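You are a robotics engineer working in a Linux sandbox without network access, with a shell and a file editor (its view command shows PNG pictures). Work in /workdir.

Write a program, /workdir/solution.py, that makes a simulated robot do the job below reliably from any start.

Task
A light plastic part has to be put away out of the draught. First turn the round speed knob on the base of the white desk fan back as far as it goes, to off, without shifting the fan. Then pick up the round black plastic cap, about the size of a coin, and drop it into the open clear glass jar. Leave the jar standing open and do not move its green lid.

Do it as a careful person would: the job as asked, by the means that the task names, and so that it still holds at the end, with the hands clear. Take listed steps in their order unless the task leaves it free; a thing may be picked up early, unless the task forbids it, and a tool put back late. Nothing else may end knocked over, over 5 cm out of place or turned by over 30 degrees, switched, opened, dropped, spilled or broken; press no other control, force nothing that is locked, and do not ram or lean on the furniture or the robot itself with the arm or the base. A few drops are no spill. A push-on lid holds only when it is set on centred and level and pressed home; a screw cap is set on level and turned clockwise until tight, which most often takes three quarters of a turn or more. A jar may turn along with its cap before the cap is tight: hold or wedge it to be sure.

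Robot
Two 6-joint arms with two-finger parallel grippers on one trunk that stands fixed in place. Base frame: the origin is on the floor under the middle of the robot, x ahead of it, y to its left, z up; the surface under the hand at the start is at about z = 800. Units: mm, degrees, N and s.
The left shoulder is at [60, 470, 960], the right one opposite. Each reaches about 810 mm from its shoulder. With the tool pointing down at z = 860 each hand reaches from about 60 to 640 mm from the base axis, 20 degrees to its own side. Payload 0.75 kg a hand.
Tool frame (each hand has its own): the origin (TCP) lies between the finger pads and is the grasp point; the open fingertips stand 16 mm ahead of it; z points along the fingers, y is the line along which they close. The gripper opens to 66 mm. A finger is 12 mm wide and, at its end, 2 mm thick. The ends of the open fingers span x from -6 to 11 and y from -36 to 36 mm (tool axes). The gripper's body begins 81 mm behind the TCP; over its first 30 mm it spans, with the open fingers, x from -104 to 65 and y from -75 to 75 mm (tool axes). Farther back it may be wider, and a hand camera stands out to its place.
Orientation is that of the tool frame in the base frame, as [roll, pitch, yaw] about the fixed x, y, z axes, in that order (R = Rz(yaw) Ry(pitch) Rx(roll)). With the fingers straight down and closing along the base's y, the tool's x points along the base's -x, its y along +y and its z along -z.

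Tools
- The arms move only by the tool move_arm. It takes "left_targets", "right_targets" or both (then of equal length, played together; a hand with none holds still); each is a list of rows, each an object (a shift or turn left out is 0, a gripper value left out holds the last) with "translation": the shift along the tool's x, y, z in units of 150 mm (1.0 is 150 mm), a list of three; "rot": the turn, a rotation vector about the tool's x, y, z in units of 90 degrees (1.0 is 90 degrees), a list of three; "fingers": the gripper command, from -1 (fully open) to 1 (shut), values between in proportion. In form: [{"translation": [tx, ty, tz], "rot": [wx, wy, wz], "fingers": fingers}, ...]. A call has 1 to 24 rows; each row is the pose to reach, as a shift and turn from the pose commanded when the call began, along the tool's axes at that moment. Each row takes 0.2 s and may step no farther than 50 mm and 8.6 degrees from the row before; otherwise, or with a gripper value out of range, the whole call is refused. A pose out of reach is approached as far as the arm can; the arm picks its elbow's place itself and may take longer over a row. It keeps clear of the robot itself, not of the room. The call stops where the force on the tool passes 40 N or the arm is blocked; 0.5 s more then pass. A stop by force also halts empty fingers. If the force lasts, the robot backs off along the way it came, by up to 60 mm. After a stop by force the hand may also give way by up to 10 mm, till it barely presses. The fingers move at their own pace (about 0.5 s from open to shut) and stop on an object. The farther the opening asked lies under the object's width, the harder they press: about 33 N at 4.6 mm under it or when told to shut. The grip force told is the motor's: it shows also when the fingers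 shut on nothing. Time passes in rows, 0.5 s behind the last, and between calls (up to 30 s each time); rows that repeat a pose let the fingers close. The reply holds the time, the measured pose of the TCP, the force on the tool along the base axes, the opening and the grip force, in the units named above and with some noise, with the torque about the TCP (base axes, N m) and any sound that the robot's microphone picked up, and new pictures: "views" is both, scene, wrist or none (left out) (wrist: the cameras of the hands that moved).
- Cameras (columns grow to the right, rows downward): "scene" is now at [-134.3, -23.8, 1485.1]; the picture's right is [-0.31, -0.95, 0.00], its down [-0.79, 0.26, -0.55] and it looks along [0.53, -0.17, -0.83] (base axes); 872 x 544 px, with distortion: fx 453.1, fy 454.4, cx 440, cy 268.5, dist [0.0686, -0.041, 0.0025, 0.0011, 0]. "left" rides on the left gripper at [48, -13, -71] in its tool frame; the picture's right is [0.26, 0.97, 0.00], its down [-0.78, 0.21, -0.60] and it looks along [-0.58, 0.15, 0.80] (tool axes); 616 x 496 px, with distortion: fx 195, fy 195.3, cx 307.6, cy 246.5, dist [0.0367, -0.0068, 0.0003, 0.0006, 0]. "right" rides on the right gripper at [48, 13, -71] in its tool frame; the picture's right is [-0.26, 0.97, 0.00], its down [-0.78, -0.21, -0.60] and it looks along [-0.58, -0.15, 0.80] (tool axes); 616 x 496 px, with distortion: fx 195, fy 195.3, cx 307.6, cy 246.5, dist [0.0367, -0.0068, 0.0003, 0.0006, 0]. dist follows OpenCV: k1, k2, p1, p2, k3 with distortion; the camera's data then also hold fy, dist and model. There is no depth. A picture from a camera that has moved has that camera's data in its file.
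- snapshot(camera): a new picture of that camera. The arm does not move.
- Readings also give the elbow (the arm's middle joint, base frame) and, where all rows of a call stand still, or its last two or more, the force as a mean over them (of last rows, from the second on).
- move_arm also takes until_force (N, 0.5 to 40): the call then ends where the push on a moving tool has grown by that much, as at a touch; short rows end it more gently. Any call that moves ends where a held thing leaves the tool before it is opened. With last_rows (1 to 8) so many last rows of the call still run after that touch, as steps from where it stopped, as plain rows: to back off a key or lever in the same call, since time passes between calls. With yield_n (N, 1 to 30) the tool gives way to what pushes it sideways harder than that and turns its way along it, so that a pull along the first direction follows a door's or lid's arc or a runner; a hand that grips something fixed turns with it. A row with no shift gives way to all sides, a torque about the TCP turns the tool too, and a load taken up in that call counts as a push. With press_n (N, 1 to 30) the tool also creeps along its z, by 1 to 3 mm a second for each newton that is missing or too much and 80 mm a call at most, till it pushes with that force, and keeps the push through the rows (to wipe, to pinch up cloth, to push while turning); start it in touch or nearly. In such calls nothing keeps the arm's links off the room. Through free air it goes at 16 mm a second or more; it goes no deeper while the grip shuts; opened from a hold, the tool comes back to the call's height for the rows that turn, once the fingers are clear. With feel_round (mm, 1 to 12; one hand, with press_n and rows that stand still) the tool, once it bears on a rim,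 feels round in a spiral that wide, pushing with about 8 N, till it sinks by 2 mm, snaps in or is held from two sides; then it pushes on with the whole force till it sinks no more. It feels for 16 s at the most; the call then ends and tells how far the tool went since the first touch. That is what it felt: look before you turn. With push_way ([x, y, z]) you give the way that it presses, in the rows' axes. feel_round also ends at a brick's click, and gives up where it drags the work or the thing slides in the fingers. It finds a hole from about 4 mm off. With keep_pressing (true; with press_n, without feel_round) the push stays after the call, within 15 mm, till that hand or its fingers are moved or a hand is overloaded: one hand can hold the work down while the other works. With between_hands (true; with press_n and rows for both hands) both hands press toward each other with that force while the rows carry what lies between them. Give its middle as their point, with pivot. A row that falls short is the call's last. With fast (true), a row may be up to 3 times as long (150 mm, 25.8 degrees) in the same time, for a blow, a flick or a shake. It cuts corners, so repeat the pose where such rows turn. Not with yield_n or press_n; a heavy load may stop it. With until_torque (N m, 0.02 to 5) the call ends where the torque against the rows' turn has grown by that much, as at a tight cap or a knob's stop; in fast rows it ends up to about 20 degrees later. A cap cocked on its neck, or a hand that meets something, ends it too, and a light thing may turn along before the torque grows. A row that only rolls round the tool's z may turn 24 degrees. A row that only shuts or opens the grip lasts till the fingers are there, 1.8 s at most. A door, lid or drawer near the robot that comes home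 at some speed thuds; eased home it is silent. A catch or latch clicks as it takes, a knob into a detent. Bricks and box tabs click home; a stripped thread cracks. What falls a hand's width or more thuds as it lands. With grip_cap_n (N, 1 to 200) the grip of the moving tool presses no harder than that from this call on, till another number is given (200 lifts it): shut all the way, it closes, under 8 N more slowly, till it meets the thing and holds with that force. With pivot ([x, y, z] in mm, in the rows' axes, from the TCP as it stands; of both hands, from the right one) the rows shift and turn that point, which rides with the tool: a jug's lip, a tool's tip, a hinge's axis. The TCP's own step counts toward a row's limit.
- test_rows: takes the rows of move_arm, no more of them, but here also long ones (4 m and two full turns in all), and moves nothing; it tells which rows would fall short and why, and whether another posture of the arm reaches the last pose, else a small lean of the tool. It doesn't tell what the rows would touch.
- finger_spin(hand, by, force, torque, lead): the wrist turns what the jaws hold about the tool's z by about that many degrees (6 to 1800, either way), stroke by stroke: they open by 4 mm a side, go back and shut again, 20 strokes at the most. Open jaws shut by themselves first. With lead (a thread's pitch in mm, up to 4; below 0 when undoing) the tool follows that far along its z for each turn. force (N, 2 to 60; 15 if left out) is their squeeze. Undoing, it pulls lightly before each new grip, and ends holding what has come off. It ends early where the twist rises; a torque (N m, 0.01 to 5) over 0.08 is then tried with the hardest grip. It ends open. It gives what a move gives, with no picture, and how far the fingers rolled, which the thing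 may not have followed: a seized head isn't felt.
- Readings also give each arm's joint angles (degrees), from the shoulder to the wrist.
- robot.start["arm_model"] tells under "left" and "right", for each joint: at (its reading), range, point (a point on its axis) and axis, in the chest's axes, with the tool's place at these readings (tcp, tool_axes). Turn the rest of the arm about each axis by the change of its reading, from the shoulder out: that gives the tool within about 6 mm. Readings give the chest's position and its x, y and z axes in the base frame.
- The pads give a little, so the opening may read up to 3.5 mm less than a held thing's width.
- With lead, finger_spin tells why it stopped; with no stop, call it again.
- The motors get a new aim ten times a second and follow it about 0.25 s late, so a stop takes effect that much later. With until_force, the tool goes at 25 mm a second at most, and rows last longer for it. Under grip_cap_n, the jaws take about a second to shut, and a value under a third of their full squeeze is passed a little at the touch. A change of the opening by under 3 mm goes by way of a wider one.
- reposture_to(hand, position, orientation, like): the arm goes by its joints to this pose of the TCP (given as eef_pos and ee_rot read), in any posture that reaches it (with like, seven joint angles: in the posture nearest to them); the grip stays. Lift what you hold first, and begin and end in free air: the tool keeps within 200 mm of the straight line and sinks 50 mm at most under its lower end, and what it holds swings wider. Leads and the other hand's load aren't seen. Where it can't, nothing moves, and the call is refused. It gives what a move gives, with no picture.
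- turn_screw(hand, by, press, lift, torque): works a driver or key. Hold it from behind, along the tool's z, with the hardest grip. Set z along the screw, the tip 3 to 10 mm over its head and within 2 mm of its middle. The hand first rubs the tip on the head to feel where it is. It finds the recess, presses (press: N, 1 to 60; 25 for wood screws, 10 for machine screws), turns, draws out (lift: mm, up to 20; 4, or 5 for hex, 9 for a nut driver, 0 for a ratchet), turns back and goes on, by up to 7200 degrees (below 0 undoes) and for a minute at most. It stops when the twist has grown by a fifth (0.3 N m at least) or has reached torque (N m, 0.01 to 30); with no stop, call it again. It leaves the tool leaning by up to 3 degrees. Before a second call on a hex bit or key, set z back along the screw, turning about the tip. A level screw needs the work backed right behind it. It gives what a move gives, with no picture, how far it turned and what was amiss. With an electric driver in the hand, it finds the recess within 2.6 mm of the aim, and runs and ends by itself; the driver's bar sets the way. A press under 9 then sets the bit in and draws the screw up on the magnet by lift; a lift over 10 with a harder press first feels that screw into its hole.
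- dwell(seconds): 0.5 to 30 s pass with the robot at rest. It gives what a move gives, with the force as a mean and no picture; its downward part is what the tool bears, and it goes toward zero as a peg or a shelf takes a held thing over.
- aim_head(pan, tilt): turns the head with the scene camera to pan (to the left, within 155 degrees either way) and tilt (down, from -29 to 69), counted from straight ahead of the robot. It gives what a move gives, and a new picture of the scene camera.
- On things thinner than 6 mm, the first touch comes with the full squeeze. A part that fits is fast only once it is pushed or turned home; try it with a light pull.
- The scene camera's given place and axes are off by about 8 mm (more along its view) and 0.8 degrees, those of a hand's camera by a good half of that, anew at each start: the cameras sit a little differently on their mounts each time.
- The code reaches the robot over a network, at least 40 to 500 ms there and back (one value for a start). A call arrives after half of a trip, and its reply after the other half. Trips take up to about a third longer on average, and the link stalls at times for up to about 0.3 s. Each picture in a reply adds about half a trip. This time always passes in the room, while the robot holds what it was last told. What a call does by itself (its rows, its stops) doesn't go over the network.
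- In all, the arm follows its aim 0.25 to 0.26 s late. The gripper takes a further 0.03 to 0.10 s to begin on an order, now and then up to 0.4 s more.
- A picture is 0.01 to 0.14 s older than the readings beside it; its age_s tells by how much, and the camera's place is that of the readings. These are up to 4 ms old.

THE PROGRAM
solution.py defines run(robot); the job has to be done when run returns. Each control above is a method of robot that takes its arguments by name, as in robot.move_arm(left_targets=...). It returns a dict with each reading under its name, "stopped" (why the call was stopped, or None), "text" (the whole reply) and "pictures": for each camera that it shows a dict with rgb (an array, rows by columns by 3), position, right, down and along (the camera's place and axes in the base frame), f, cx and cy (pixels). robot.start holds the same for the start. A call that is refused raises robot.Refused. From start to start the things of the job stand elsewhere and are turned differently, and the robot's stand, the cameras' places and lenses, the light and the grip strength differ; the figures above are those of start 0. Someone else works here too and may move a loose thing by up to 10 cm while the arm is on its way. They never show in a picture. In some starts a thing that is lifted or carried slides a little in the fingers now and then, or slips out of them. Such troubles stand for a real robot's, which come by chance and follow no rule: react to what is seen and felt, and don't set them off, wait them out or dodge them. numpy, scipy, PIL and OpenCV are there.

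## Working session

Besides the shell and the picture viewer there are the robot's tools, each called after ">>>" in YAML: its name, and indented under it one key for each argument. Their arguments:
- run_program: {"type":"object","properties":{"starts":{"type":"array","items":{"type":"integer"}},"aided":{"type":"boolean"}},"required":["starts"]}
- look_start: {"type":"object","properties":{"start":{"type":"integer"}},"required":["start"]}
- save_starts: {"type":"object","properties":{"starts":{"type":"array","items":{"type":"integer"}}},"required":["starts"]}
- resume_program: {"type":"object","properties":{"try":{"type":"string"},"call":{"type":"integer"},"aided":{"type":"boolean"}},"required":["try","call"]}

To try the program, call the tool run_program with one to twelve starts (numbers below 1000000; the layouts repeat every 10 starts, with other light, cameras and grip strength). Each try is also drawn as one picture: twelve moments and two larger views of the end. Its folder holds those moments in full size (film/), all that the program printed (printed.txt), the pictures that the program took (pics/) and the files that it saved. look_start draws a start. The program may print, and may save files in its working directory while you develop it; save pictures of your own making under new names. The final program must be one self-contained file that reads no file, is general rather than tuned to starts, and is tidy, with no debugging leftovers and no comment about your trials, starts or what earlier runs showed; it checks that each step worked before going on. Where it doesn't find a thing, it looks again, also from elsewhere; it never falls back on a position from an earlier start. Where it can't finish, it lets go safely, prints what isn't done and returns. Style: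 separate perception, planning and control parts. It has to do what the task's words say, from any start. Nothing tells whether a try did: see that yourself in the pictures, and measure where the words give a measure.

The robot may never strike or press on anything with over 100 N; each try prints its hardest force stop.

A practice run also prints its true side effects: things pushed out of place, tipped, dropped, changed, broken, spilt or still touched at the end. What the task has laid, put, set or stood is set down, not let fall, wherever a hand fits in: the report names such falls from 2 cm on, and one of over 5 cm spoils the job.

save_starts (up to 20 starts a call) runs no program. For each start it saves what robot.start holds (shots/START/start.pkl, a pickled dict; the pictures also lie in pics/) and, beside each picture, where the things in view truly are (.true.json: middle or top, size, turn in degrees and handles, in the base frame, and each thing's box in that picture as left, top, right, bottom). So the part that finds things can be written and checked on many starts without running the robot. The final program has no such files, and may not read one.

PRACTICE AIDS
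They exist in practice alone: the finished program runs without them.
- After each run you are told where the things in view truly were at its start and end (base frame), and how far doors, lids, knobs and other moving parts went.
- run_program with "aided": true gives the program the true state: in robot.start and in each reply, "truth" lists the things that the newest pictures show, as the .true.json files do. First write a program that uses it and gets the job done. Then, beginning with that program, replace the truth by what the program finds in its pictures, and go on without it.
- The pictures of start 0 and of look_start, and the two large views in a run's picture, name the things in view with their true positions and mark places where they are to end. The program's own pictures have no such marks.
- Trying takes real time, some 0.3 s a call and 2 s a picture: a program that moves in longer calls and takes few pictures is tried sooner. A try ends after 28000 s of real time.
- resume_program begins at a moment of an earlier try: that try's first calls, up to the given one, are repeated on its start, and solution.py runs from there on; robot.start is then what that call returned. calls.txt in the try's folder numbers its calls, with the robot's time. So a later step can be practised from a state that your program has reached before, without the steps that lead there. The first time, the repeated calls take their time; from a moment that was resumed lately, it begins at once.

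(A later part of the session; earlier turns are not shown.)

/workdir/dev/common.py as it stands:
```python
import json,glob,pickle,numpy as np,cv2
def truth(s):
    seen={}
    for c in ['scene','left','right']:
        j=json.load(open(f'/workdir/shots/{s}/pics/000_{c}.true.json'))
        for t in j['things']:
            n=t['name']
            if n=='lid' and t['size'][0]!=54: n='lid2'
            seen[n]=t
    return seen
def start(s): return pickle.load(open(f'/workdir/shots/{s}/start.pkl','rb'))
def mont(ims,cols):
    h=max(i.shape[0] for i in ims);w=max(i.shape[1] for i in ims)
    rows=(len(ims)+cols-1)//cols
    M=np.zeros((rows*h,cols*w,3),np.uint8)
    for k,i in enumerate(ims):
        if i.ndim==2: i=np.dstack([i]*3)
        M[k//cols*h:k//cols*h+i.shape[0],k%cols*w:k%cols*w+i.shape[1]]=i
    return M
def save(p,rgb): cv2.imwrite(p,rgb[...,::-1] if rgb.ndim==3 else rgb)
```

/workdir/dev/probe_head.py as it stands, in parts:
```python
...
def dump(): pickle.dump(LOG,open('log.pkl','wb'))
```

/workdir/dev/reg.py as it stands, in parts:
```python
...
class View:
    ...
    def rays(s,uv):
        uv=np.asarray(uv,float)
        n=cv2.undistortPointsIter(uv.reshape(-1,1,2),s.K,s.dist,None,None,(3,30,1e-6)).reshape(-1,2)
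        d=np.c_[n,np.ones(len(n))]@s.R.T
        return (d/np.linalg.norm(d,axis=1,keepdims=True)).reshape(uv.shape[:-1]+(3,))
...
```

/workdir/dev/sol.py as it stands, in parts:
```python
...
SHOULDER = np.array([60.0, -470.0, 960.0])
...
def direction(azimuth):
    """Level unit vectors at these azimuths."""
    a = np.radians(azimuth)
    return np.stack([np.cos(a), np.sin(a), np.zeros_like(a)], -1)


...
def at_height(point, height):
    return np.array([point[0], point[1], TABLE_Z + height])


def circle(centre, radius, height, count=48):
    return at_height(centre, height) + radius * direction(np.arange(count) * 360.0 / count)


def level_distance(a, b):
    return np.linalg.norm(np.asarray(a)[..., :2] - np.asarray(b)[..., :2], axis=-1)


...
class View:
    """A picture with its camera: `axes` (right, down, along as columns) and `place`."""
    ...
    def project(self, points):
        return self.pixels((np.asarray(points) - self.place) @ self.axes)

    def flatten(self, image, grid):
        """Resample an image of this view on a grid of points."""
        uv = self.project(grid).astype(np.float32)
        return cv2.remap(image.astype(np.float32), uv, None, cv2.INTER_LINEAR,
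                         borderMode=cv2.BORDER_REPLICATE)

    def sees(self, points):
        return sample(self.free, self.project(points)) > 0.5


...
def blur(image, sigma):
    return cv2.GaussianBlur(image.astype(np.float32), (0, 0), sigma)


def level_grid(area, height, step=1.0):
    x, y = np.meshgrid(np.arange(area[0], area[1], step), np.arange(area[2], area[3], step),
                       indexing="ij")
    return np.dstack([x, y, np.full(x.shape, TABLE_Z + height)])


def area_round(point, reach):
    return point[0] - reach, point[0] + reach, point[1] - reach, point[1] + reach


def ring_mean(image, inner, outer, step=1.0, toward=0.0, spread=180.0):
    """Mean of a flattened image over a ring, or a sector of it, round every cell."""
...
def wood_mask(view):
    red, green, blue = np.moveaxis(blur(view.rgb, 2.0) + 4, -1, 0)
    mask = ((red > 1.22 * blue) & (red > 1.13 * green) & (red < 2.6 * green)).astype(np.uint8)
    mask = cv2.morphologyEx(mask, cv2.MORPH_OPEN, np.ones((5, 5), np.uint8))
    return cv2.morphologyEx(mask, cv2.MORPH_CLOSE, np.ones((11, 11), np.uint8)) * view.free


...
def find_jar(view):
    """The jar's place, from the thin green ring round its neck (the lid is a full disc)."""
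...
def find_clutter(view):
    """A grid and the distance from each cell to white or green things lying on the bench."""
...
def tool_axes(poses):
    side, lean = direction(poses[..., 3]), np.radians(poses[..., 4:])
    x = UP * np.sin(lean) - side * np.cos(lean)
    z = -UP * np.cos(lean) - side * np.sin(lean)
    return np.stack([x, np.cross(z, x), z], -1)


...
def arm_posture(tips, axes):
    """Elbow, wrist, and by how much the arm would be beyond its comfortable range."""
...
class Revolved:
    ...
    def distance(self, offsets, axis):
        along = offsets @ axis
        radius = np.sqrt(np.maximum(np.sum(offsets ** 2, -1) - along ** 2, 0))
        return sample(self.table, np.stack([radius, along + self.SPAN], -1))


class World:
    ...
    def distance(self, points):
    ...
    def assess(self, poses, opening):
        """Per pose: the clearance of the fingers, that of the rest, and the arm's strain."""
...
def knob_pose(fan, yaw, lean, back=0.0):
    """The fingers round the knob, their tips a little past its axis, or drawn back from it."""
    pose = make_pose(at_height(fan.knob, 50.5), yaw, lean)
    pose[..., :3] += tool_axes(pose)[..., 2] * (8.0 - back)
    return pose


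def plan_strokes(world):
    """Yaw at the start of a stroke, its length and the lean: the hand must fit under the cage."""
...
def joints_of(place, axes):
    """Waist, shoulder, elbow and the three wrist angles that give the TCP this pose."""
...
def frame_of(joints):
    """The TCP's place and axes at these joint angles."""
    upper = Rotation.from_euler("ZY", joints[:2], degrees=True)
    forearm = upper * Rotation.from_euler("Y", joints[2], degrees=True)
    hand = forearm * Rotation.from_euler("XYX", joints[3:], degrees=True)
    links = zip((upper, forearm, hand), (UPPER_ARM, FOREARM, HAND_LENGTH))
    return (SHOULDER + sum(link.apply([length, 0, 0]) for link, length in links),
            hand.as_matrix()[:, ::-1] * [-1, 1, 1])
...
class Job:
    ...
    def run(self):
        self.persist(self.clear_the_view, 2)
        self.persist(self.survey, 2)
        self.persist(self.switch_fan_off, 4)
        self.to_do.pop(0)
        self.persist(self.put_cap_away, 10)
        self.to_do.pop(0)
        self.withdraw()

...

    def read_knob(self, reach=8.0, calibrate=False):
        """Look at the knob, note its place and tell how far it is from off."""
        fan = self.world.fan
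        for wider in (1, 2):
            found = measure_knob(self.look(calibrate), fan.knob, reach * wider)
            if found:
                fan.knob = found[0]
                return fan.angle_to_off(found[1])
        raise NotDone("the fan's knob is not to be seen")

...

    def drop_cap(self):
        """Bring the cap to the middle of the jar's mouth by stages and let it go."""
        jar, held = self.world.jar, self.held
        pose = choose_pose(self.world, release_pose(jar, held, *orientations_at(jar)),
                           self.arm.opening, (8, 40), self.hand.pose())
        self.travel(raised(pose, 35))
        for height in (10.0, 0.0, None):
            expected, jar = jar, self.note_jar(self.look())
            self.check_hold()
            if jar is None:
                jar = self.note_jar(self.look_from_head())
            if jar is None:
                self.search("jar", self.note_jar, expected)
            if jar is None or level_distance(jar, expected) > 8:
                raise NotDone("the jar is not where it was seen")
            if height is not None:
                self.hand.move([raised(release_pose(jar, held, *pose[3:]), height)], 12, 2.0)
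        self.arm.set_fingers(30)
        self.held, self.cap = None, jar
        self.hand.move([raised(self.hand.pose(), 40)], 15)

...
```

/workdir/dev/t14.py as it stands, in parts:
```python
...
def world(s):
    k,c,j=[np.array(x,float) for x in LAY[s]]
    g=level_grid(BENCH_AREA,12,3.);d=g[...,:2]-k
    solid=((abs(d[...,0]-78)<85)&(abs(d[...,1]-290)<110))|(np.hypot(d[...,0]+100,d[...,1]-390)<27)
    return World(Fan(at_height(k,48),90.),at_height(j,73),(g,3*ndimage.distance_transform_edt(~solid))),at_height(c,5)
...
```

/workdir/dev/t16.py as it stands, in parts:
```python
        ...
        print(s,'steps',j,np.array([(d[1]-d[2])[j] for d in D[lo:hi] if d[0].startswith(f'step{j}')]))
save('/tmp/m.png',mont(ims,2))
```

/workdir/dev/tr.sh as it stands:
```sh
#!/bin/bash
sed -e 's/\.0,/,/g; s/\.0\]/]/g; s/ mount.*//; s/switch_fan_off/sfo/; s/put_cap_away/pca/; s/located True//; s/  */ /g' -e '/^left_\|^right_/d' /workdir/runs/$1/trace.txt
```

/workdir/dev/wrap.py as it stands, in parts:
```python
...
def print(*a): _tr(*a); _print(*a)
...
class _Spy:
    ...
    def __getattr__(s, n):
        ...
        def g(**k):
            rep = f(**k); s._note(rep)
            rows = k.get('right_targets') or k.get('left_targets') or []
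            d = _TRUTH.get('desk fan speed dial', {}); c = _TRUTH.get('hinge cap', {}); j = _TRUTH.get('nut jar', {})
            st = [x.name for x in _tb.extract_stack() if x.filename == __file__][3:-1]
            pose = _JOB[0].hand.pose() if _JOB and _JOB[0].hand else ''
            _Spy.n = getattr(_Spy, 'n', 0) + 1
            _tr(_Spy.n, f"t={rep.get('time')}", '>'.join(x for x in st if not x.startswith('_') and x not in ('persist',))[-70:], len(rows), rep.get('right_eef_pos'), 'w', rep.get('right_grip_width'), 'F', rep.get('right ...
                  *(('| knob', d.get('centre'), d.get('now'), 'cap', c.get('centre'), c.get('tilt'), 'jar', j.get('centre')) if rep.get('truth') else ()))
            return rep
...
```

```bash
cd /workdir/dev && cat > logs.py <<'E'
import pickle,glob,numpy as np
from sol import *
from common import *
np.set_printoptions(suppress=True,precision=1,linewidth=200)
def mk(d):
    v=View.__new__(View);v.__dict__=dict(d);v.rgb=v.rgb.astype(np.float32);v.free=v.free.astype(np.float32);return v
def load(name):
    D=pickle.load(open(f'/workdir/runs/{name}/log.pkl','rb'))
    D['scene']=mk(D['scene'])
    for e in D['log']: e['view']=mk(e['view'])
    return D
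def crop(v,p,mm=30,size=130):
    c=v.project(p);k=size/2/(mm*v.focal[0]/max(((p-v.place)@v.axes)[2],30))
    M=np.array([[k,0,size/2-k*c[0]],[0,k,size/2-k*c[1]]]);return cv2.warpAffine(v.rgb,M,(size,size),flags=2).clip(0,255).astype(np.uint8)
def true2map(D):
    A=[];B=[]
    for e in D['log']:
        if e['kind']!='hand' or 'drop_cap' not in e['stack']: continue
        j=find_jar(e['view'])
        if j is not None: A.append(e['truth']['nut jar']['centre'][:2]);B.append(j[:2]);break
    A.append(D['log'][-1]['truth']['desk fan speed dial']['centre'][:2]);B.append(D['fan']['knob'][:2])
    a=np.array(A)@[1,1j];b=np.array(B)@[1,1j];k=(b[1]-b[0])/(a[1]-a[0])
    def f(p):
        z=b[0]+k*(p[0]+1j*p[1]-a[0]);return np.array([z.real,z.imag,p[2]])
    return f,k
E
cat > t17.py <<'E'
from logs import *
ims=[];S=[]
for n in ['005_start0']+[f'006_start{s}' for s in range(1,10)]:
    D=load(n);f,k=true2map(D);row=[]
    print(n,round(abs(k),3),round(np.degrees(np.angle(k)),1))
    c=f(D['log'][0]['truth']['hinge cap']['centre']);row.append(crop(D['scene'],c))
    last=None
    for i,e in enumerate(D['log']):
        c=f(e['truth']['hinge cap']['centre']);v=e['view']
        S.append(dict(run=n,i=i,cap=c,jar=f(e['truth']['nut jar']['centre']),tilt=e['truth']['hinge cap']['tilt']))
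        if 'read_knob' in e['stack'] or 'drop_cap' in e['stack'] or not v.sees(c[None])[0]: continue
        if last is not None and np.linalg.norm(last-v.place)<15: continue
        last=v.place
        o=crop(v,c);cv2.putText(o,f'{n[-1]}:{i}',(2,11),0,.4,(255,255,0),1);row.append(o)
    row=row[:5]+row[5:][-7:];ims+=row+[row[0]*0]*(12-len(row))
pickle.dump(S,open('captruth.pkl','wb'))
save('/tmp/m.png',mont(ims,12))
E
python t17.py
```

```text
005_start0 1.014 -0.2
006_start1 1.018 -0.2
006_start2 1.005 1.4
006_start3 0.99 0.4
006_start4 1.016 0.6
006_start5 0.999 0.6
006_start6 0.983 0.1
006_start7 0.993 -0.3
006_start8 1.001 0.2
006_start9 1.002 0.4
```

View /tmp/m.png

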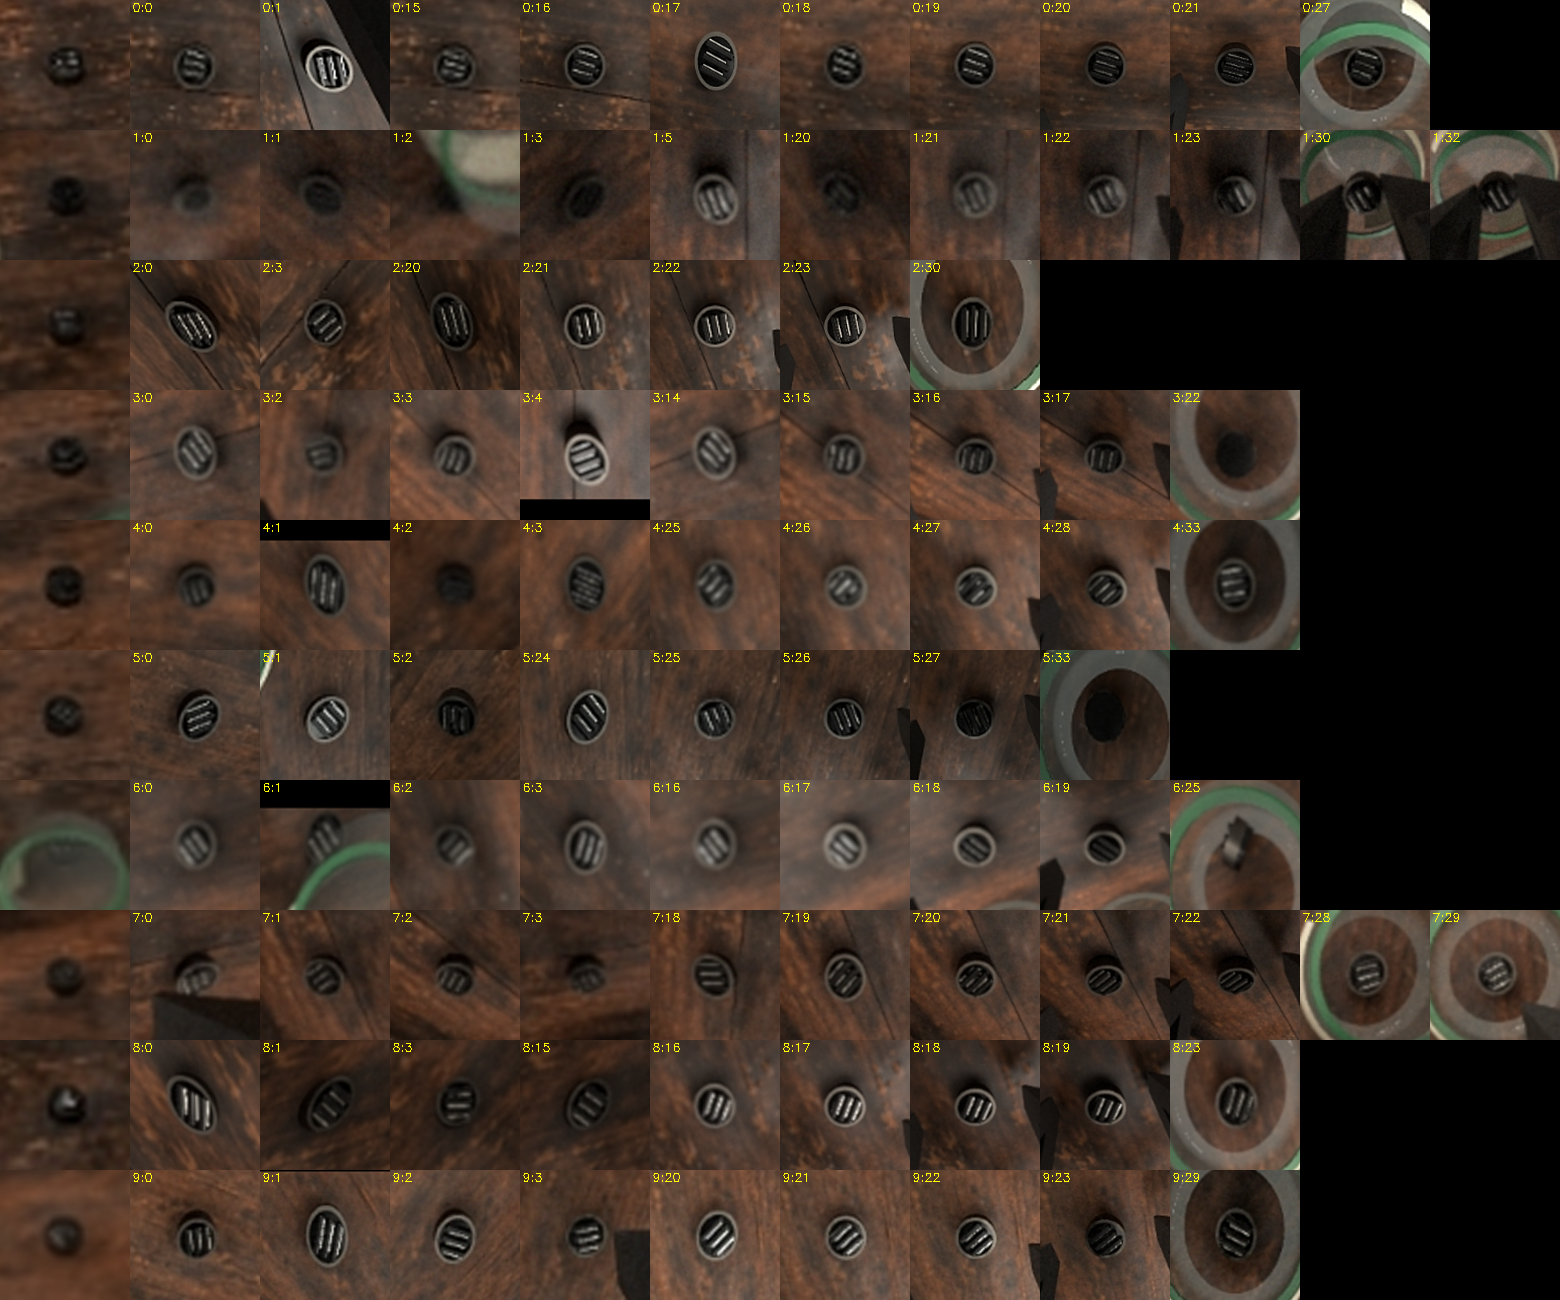

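```bash
cd /workdir/dev && cat > t18.py <<'E'
from logs import *
S=pickle.load(open('captruth.pkl','rb'));ims=[]
for n,idx in (('006_start1',(-1,0,20,22)),('006_start6',(0,17)),('006_start8',(1,)),('006_start3',(0,))):
    D=load(n)
    for i in idx:
        v=D['scene'] if i<0 else D['log'][i]['view'];c=[s for s in S if s['run']==n and s['i']==max(i,0)][0]['cap']
        g=level_grid((c[0]-150,c[0]+100,c[1]-130,c[1]+130),7,1.)
        F=v.flatten(v.rgb,g);lin=(F/255)**2.2
        ch=blur(lin[...,0]-.5*lin[...,1]-.5*lin[...,2],1.2);ch=ch/np.percentile(ch,80)
        ch2=blur(F[...,0]-F[...,1],1.2);ch2/=np.percentile(ch2,80)
        ims+=[(F*1.4).clip(0,255).astype(np.uint8),(np.sqrt(ch.clip(0,1))*255).astype(np.uint8),(ch2*200+20).clip(0,255).astype(np.uint8)]
save('/tmp/m.png',mont(ims,6))
E
python t18.py
```

```text
(no output)
```

View /tmp/m.png

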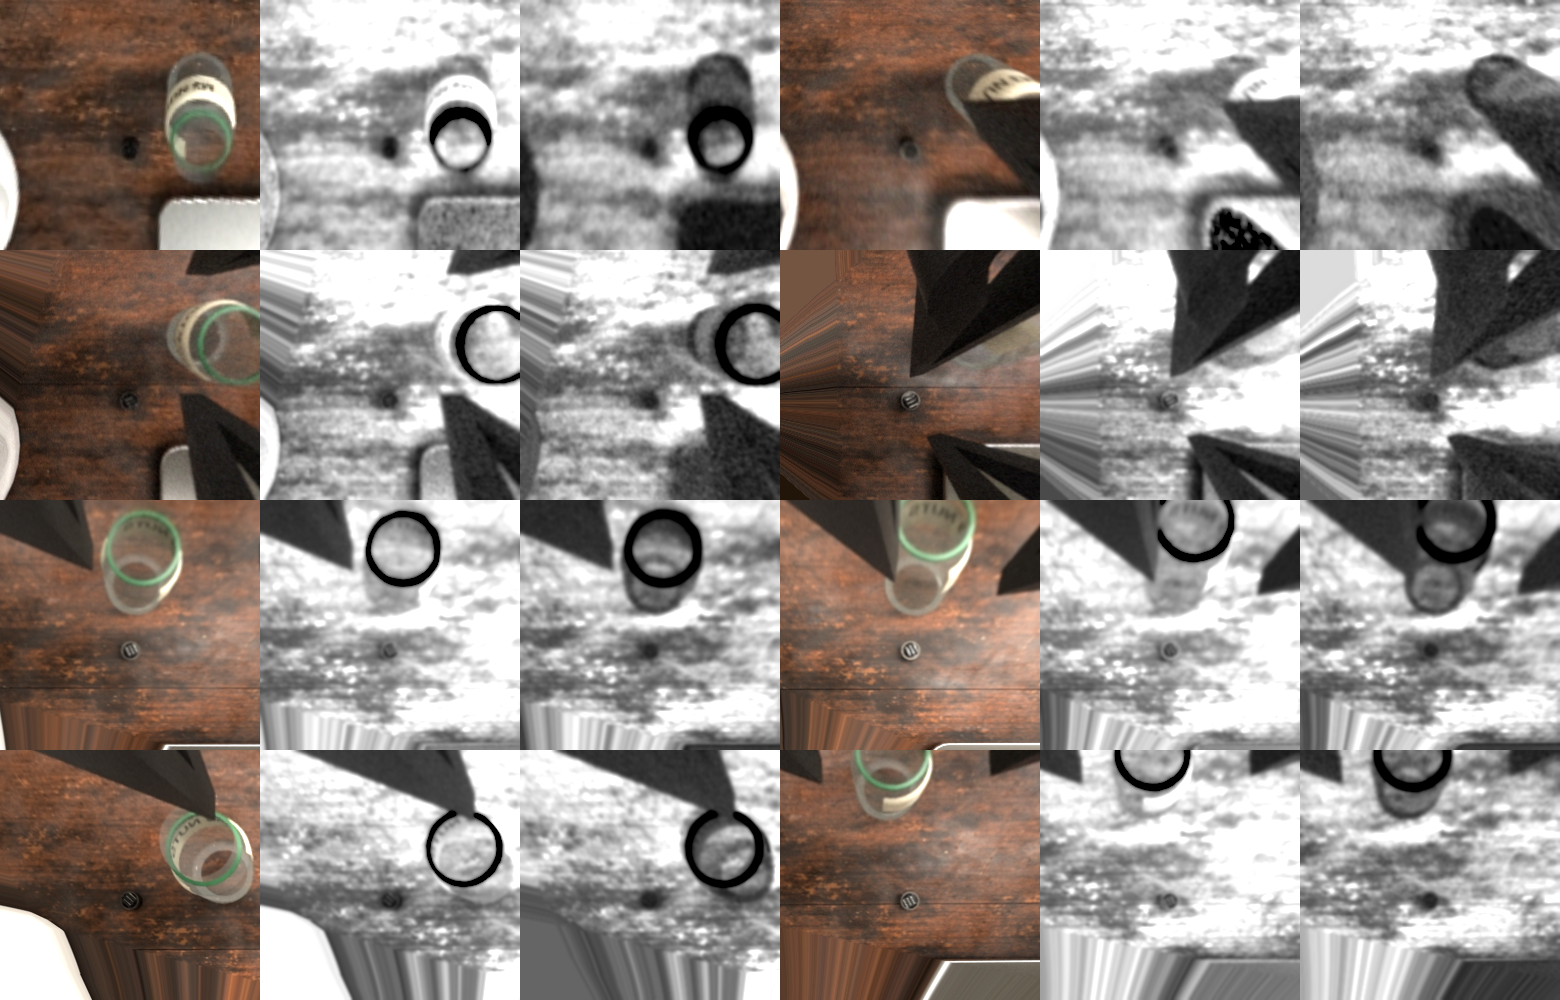

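```bash
cd /workdir/dev && cat > t19.py <<'E'
from logs import *
import time
S=pickle.load(open('captruth.pkl','rb'));out=[]
def shifted(im,d): return cv2.warpAffine(im,np.array([[1,0,-d[1]],[0,1,-d[0]]],float),im.shape[::-1],borderMode=cv2.BORDER_REPLICATE)
def feats(v,area):
    g=level_grid(area,6.,1.);red=v.flatten(v.rgb[...,0]-v.rgb[...,1],g);free=v.flatten(v.free,g)
    c=0.15*np.percentile((v.rgb[...,0]-v.rgb[...,1])[wood_mask(v)>0],50)
    inner=ring_mean(red,0,7).clip(0)
    sec=np.sort([np.log((ring_mean(red,12,17,1.,t,22.5).clip(0)+c)/(inner+c)) for t in range(0,360,45)],0)
    hole=sec[:5].mean(0)
    g2=level_grid(area,9.,1.);tone=blur(v.flatten(np.log(blur(v.rgb.mean(-1),.6)+15),g2),.8);gx,gy=np.gradient(tone)
    E=[]
    for n in direction(np.arange(0,360,15.)):
        e=(np.abs(gx*n[0]+gy*n[1])-np.abs(gx*n[1]-gy*n[0])).astype(np.float32)
        E.append(np.arcsinh(np.mean([shifted(e,n*r) for r in (7.,8.5,10.)],0)/.02))
    edge=np.mean(E,0)
    return g,hole,edge,ring_mean(free,0,13)>.98
for n in sorted({s['run'] for s in S}):
    D=load(n);last=None;mid=D['fan']['knob']+[-120,170,0]
    for s in [dict(next(s for s in S if s['run']==n),i=-1)]+[s for s in S if s['run']==n]:
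        v=D['scene'] if s['i']<0 else D['log'][s['i']]['view']
        if s['i']>=0 and ('switch_fan_off' in D['log'][s['i']]['stack'] or np.linalg.norm(last-v.place)<8): continue
        last=v.place;t=time.time()
        g,hole,edge,ok=feats(v,area_round(mid,230));rays=g-v.place
        for h in (0,30,60,88): ok&=level_distance(g+rays*(h-6)/rays[...,2:],s['jar'])>38
        ok&=level_distance(g,mid)<230
        if s['i']>=0: ok&=np.linalg.norm(rays,axis=-1)<400
        d=level_distance(g,s['cap']);on=s['cap'][2]<807
        sc=np.where(ok,hole+edge,-9);mx=(sc==ndimage.maximum_filter(sc,15))&(sc>.2)
        for a,b in np.argwhere(mx):
            out.append((n,s['i'],bool(on and d[a,b]<8),hole[a,b],edge[a,b],g[a,b],d[a,b],np.linalg.norm(rays[a,b]),crop(v,g[a,b],30,100) if sc[a,b]>.6 else None))
        if on and ok[d<2].all() and not (mx&(d<8)).any(): print('missed',n,s['i'])
pickle.dump(out,open('cand.pkl','wb'));print(time.time()-t)
im=np.full((700,800,3),255,np.uint8)
for x in range(0,3): im[:,100+x*250]=200;im[600-x*250]=200
for o in out: cv2.circle(im,(int(100+o[3]*250),int(600-o[4]*250)),4 if o[2] else 2,((255,0,0) if o[1]>=0 else (255,0,255)) if o[2] else (0,0,0),-1)
F=sorted([o for o in out if not o[2]],key=lambda o:-o[3]-o[4])[:28];T=sorted([o for o in out if o[2]],key=lambda o:o[3]+o[4])[:21]
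for o in F+T: cv2.putText(o[8],f'{o[0][-1]}:{o[1]} {o[3]:.1f} {o[4]:.1f}',(1,10),0,.35,(255,255,0),1)
print(np.percentile([o[6] for o in out if o[2]],[50,90,100]))
save('/tmp/m.png',np.hstack([im,mont([o[8] for o in F+T],7)]))
E
python t19.py
```

```text
missed 006_start7 3
1.174989938735962
[0.8 1.7 7.4]
```

View /tmp/m.png

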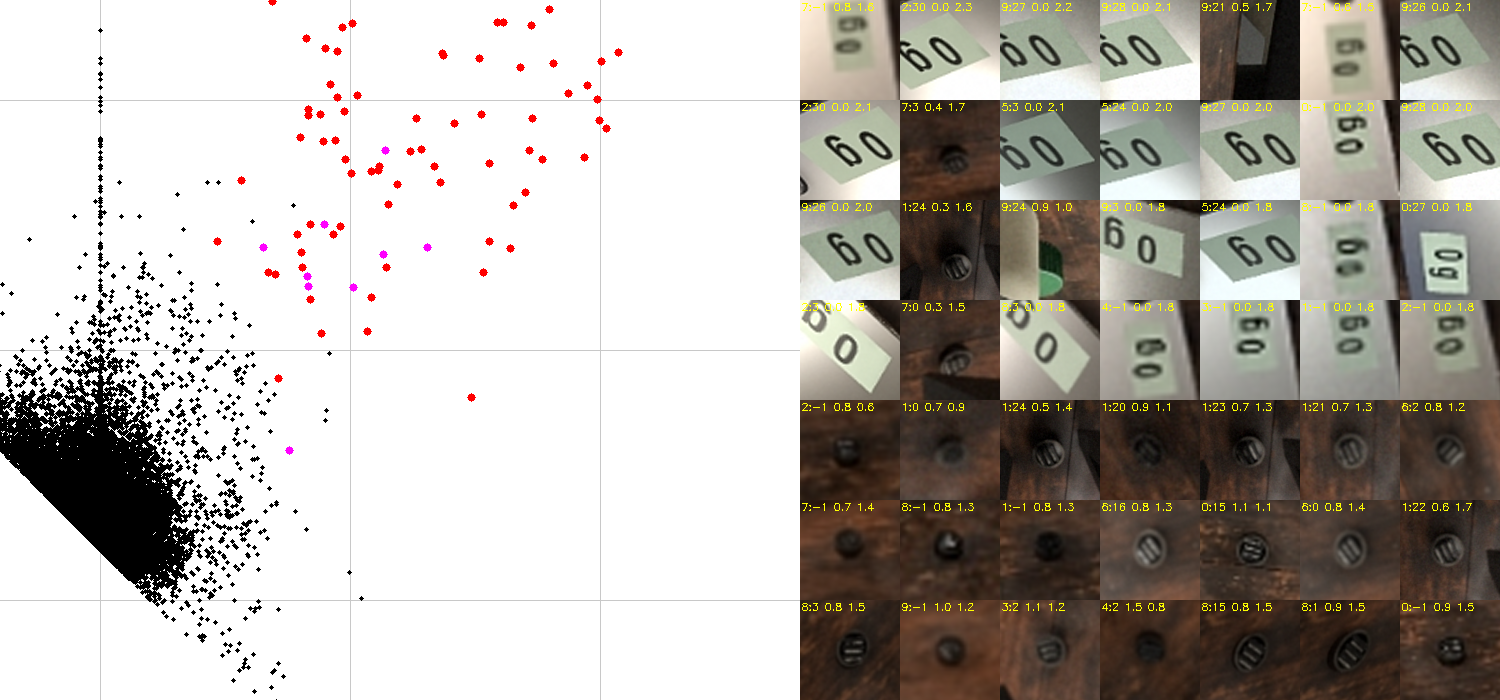

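```bash
cd /workdir/dev && cat > t20.py <<'E'
from logs import *
np.set_printoptions(precision=2)
for s in (1,3):
    D=pickle.load(open(f'../runs/007_start{s}/j.pkl','rb'));st=start(s)
    J=np.array([np.delete(d[3],2) for d in D]);M=np.array([d[2] for d in D]);C=np.array([d[1] for d in D])
    for lo,hi in((1,142),(142,283)): print((J-M)[lo:hi].mean(0),(J-M)[lo:hi].std(0),M[lo])
    off=(J-M).mean(0)
    for lo,hi in((1,142),(142,283)):
        k=[i for i in range(lo,hi) if D[i][0]=='stair2'];print((C-J+off)[k,2])
    print(st['right_eef_pos'],st['right_ee_rot'])
    p0=np.array(st['right_eef_pos']);R0=Rotation.from_euler('xyz',st['right_ee_rot'],degrees=True).as_matrix();T=np.diag([-1.,1,-1])@R0.T
    C2=np.array([joints_of(p0+T@(frame_of(c)[0]-p0),T@frame_of(c)[1]) for c in C]);print('if upright',(C2-C)[[1,142]])
ims=[]
for n in ['005_start0']+[f'006_start{s}' for s in range(1,10)]:
    D=load(n);g,gap=find_clutter(D['scene']);F=D['scene'].flatten(D['scene'].rgb,g).astype(np.uint8);F[(gap>0)&(gap<4)]=(255,0,0);ims.append(F)
save('/tmp/m.png',mont(ims,5))
E
python t20.py
```

```text
[ 0.01 78.81 11.15 -0.04  0.07 -0.05] [0.03 0.05 0.1  0.04 0.08 0.04] [ 55.12 -38.04  32.74   6.09  90.4  -51.08]
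[-0.   78.78 11.2   0.02  0.05 -0.06] [0.03 0.04 0.05 0.04 0.05 0.05] [ 50.38 -61.93  79.66   0.05  73.39  28.76]
[ 0.27  0.37 -0.03  0.47  0.67  1.07  1.07  1.47  1.37  1.77  1.67  0.77  1.17  0.87  1.27  0.77  0.97  0.77  0.57  0.27]
[ 0.07 -0.23 -0.23 -0.23  0.17  0.57  0.67  0.57  0.67  0.37  0.37  0.37  0.67  0.77  0.77  0.27 -0.03 -0.03 -0.33 -0.33]
[276.5, -222.1, 1138.2] [-179.6, -0.1, -179.9]
if upright [[-0.05 -0.02 -0.27  0.14 -0.11  0.05]
 [-0.03 -0.04 -0.06  0.19 -0.27  0.02]]
[-0.01 78.81 11.15 -0.03  0.08 -0.05] [0.03 0.06 0.11 0.04 0.08 0.03] [ 55.07 -38.17  33.02   6.11  90.29 -51.34]
[-0.   78.78 11.2   0.02  0.06 -0.06] [0.04 0.04 0.05 0.04 0.05 0.04] [ 50.1  -62.2   80.23   0.05  73.09  28.78]
[0.77 0.57 0.37 0.47 0.47 0.27 0.67 1.07 1.17 0.97 1.07 1.07 0.87 0.87 0.97 0.97 0.77 0.67 0.67 1.17]
[-0.13 -0.43 -0.23 -0.43 -0.23  0.17  0.37  0.67  0.47  0.67  0.77  0.67  0.27  0.67  0.57  0.17 -0.23 -0.63 -0.53 -0.43]
[298.5, -191.2, 1131.0] [-179.5, -0.4, -179.9]
if upright [[-0.03 -0.09 -0.21 -0.05 -0.34  0.03]
 [-0.01 -0.06 -0.03  0.02 -0.55  0.08]]
```

View /tmp/m.png

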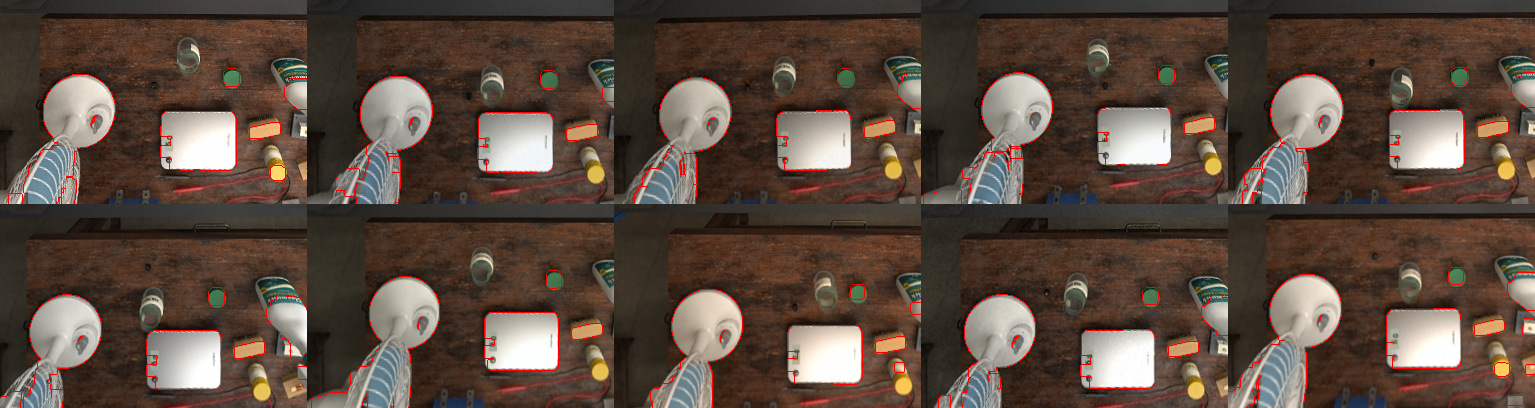

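```bash
cd /workdir/runs && ../dev/tr.sh 006_start5 | grep -B3 -A3 -m1 'jar .398' | sed 's/ F [^|]*| knob[^c]*/ /'; ../dev/tr.sh 006_start7 | grep -B6 -A3 -m1 'jar .396'| sed 's/ F [^|]*| knob[^c]*/ /'; grep -h Trying 006*/trace.txt; ../dev/tr.sh 006_start1 | grep -B7 -m1 'stopped in' | sed 's/cap.*//'
```

```text
 lead [ 4.2 4.9 -0.4] [ 0.3 -0.2 0.5]
5 t=9.9 survey>look>picture 1 [345.7, -196.6, 966.3] w 66.1 cap [342, -127, 805] 0 jar [433, -111, 844]
 look 0 pose [ 346.5 -194.8 958. 28.5 -18.1] offset [-1.5 0.5 7.8] twist [-1.4 1.3 -1.1]
6 t=16.4 travel>move>follow 16 [408.7, -131.7, 957.7] w 66.1 cap [342, -127, 805] 0 jar [398, -177, 844]
 lead [0.6 1.8 0.6] [0.2 0.1 0.5]
7 t=17.2 look>look>picture 1 [408.7, -131.4, 957.7] w 66.1 cap [342, -127, 805] 0 jar [398, -177, 844]
 look 1 pose [ 413.7 -131.9 953.7 90.5 -0.1] offset [ 4.6 2.2 12. ] twist [-1.1 0.7 -0.6]
139 t=212.9 pca>drop_cap>move>settle>trim 1 [395.5, 79.2, 913.9] w 16.2 cap [398, 81, 902] 5 jar [397, 79, 844]
140 t=213.7 pca>drop_cap>move>settle>trim 1 [396.3, 79.4, 910.3] w 16.2 cap [399, 81, 898] 5 jar [397, 79, 844]
141 t=214.5 pca>drop_cap>move>settle>trim 1 [395.3, 77.2, 899.1] w 16.2 cap [398, 79, 887] 5 jar [397, 79, 844]
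142 t=215.3 pca>drop_cap>move>settle>trim 1 [393.8, 76.9, 897.9] w 16.2 cap [396, 79, 886] 4 jar [397, 79, 844]
143 t=216.2 pca>drop_cap>look>look>picture 1 [393.7, 76.9, 898] w 16.2 cap [396, 79, 886] 4 jar [397, 79, 844]
 look 27 pose [384.4 69.8 881.8 81.3 -24.3] offset [-10.3 -11. -0.4] twist [-0.3 0.9 2.6]
144 t=220.0 pca>drop_cap>set_fingers 1 [392.8, 77.3, 899.4] w 26.6 cap [395, 79, 810] 1 jar [396, 79, 844]
145 t=221.2 pca>drop_cap>move>follow 3 [392.9, 76.3, 930.2] w 30.1 cap [395, 79, 809] 0 jar [396, 79, 844]
 lead [-0.1 1. 9.2] [ 0.7 -0.2 -0.2]
146 t=228.5 pca>cap_in_jar>travel>move>follow 23 [341.5, 16.3, 954.2] w 30.1 cap [395, 79, 809] 0 jar [396, 79, 844]
Trying again: stopped in row 1 (right hand): the force on the tool passed its limit at 40 N (the readings are from after the stop); the commanded pose is now the measured one.
 lead [-0.6 -2.2 -0.1] [-0.1 -0.1 -0.5]
48 t=109.3 sfo>centre_on_knob>settle>trim 1 [480.3, -201.4, 849.7] w 49.8 F [17.6, 20.1, 3.1] | knob [480, -210, 847] 50.5 
49 t=110.6 sfo>centre_on_knob>settle>trim 1 [481.5, -200.2, 854] w 49.8 F [-14.3, -15.6, 0] | knob [480, -210, 847] 50.6 
50 t=111.8 sfo>centre_on_knob>settle>trim 1 [482, -200.8, 854.3] w 49.8 F [-5.8, -5.8, -1.3] | knob [480, -210, 847] 50.6 
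51 t=113.0 sfo>centre_on_knob>read_knob>look>look>picture 1 [482.1, -200.8, 854.4] w 49.8 F [-4.6, -4.8, -1.6] | knob [480, -210, 847] 50.7 
 look 10 pose [ 491.8 -235.7 845.2 96.1 55.9] offset [ 7.6 -19.9 -3.2] twist [ 2.2 -3.2 -3.2]
 knob (array([ 490.6, -229.2, 848. ]), 52.0)
52 t=117.3 sfo>set_fingers 1 [481.1, -200.9, 857.1] w 30.4 F [0, -0.3, 0.2] stopped in row 1 (right hand): the force on the tool passed its limit at 40 N (the readings are from after the stop); the commanded pose is now the measured one | knob [480, -210, 847] 51.8 
```

```bash
cd /workdir/dev && cat > t21.py <<'E'
from t14 import *
for s in (0,1,5,7,8):
    W,cap=world(s);W.jar=None;print(s)
    Y=np.arange(60,201,10.);Ls=np.arange(40,66.);P=knob_pose(W.fan,Y[:,None],Ls[None]);f,b,st=W.assess(P,50)
    j=b.argmax(1);i=np.arange(len(Y));L=np.linalg.norm(arm_posture(P[...,:3],tool_axes(P))[1]-SHOULDER,axis=-1)
    print(np.array([Y,Ls[j],b[i,j],L[i,j],st[i,j]]).round().astype(int))
rng=np.random.default_rng(0)
for s in range(10):
    W,cap=world(s);j0=W.jar;n=0;res=[]
    while n<40:
        j=j0+rng.uniform(40,100)*direction(rng.uniform(0,360));W.jar=None
        if W.distance(at_height(j,5)[None])[0]<36 or level_distance(j,cap)<45: continue
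        W.jar=j;n+=1
        try: r=plan_strokes(W);
        except NotDone: res.append((j-W.fan.knob)[:2].round())
    print(s,len(res),*res)
E
python t21.py
```

```text
0
[[ 60  70  80  90 100 110 120 130 140 150 160 170 180 190 200]
 [ 58  55  56  53  52  53  54  55  55  57  58  59  60  62  62]
 [  3  11   6  16  18  16  14  11   8   6   2  -1  -4  -8  -9]
 [626 606 590 565 541 517 490 461 431 401 371 343 318 298 287]
 [ 60  29   1   0   0   0   0   0   0   0   0   0   9  32  55]]
1
[[ 60  70  80  90 100 110 120 130 140 150 160 170 180 190 200]
 [ 60  56  53  53  52  53  54  55  55  57  58  59  60  62  62]
 [ -2   7  16  16  18  16  14  11   8   6   2  -1  -4  -8  -9]
 [659 640 619 600 576 553 527 499 470 439 409 379 353 330 316]
 [110  73  41   8   0   0   0   0   0   0   0   0   0  20  42]]
5
[[ 60  70  80  90 100 110 120 130 140 150 160 170 180 190 200]
 [ 52  51  51  51  52  53  54  55  55  57  58  59  60  62  62]
 [ 19  21  20  19  18  16  14  11   8   6   2  -1  -4  -8  -9]
 [631 612 593 571 547 521 493 463 433 403 375 350 330 315 312]
 [ 58  31   1   0   0   0   0   0   0   0   0   2  23  48  67]]
7
[[ 60  70  80  90 100 110 120 130 140 150 160 170 180 190 200]
 [ 57  53  51  51  52  53  54  55  55  57  58  59  60  62  62]
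 [  4  14  20  19  18  16  14  11   8   6   2  -1  -4  -8  -9]
 [694 673 653 633 611 587 560 532 502 471 441 413 389 368 356]
 [157 110  77  48  19   0   0   0   0   0   0   0   0  22  46]]
8
[[ 60  70  80  90 100 110 120 130 140 150 160 170 180 190 200]
 [ 54  51  51  52  52  53  54  55  55  57  58  59  60  62  62]
 [ 12  21  20  19  18  16  14  11   8   6   2  -1  -4  -8  -9]
 [660 640 621 602 578 553 525 496 466 436 406 380 357 339 331]
 [ 98  65  38  10   0   0   0   0   0   0   0   0  11  35  60]]
0 0
1 0
2 0
3 0
4 1 [-43. 132.]
5 0
6 0
7 0
8 5 [-95. 121.] [-90. 124.] [-68. 113.] [-70. 105.] [-85. 122.]
9 0
```

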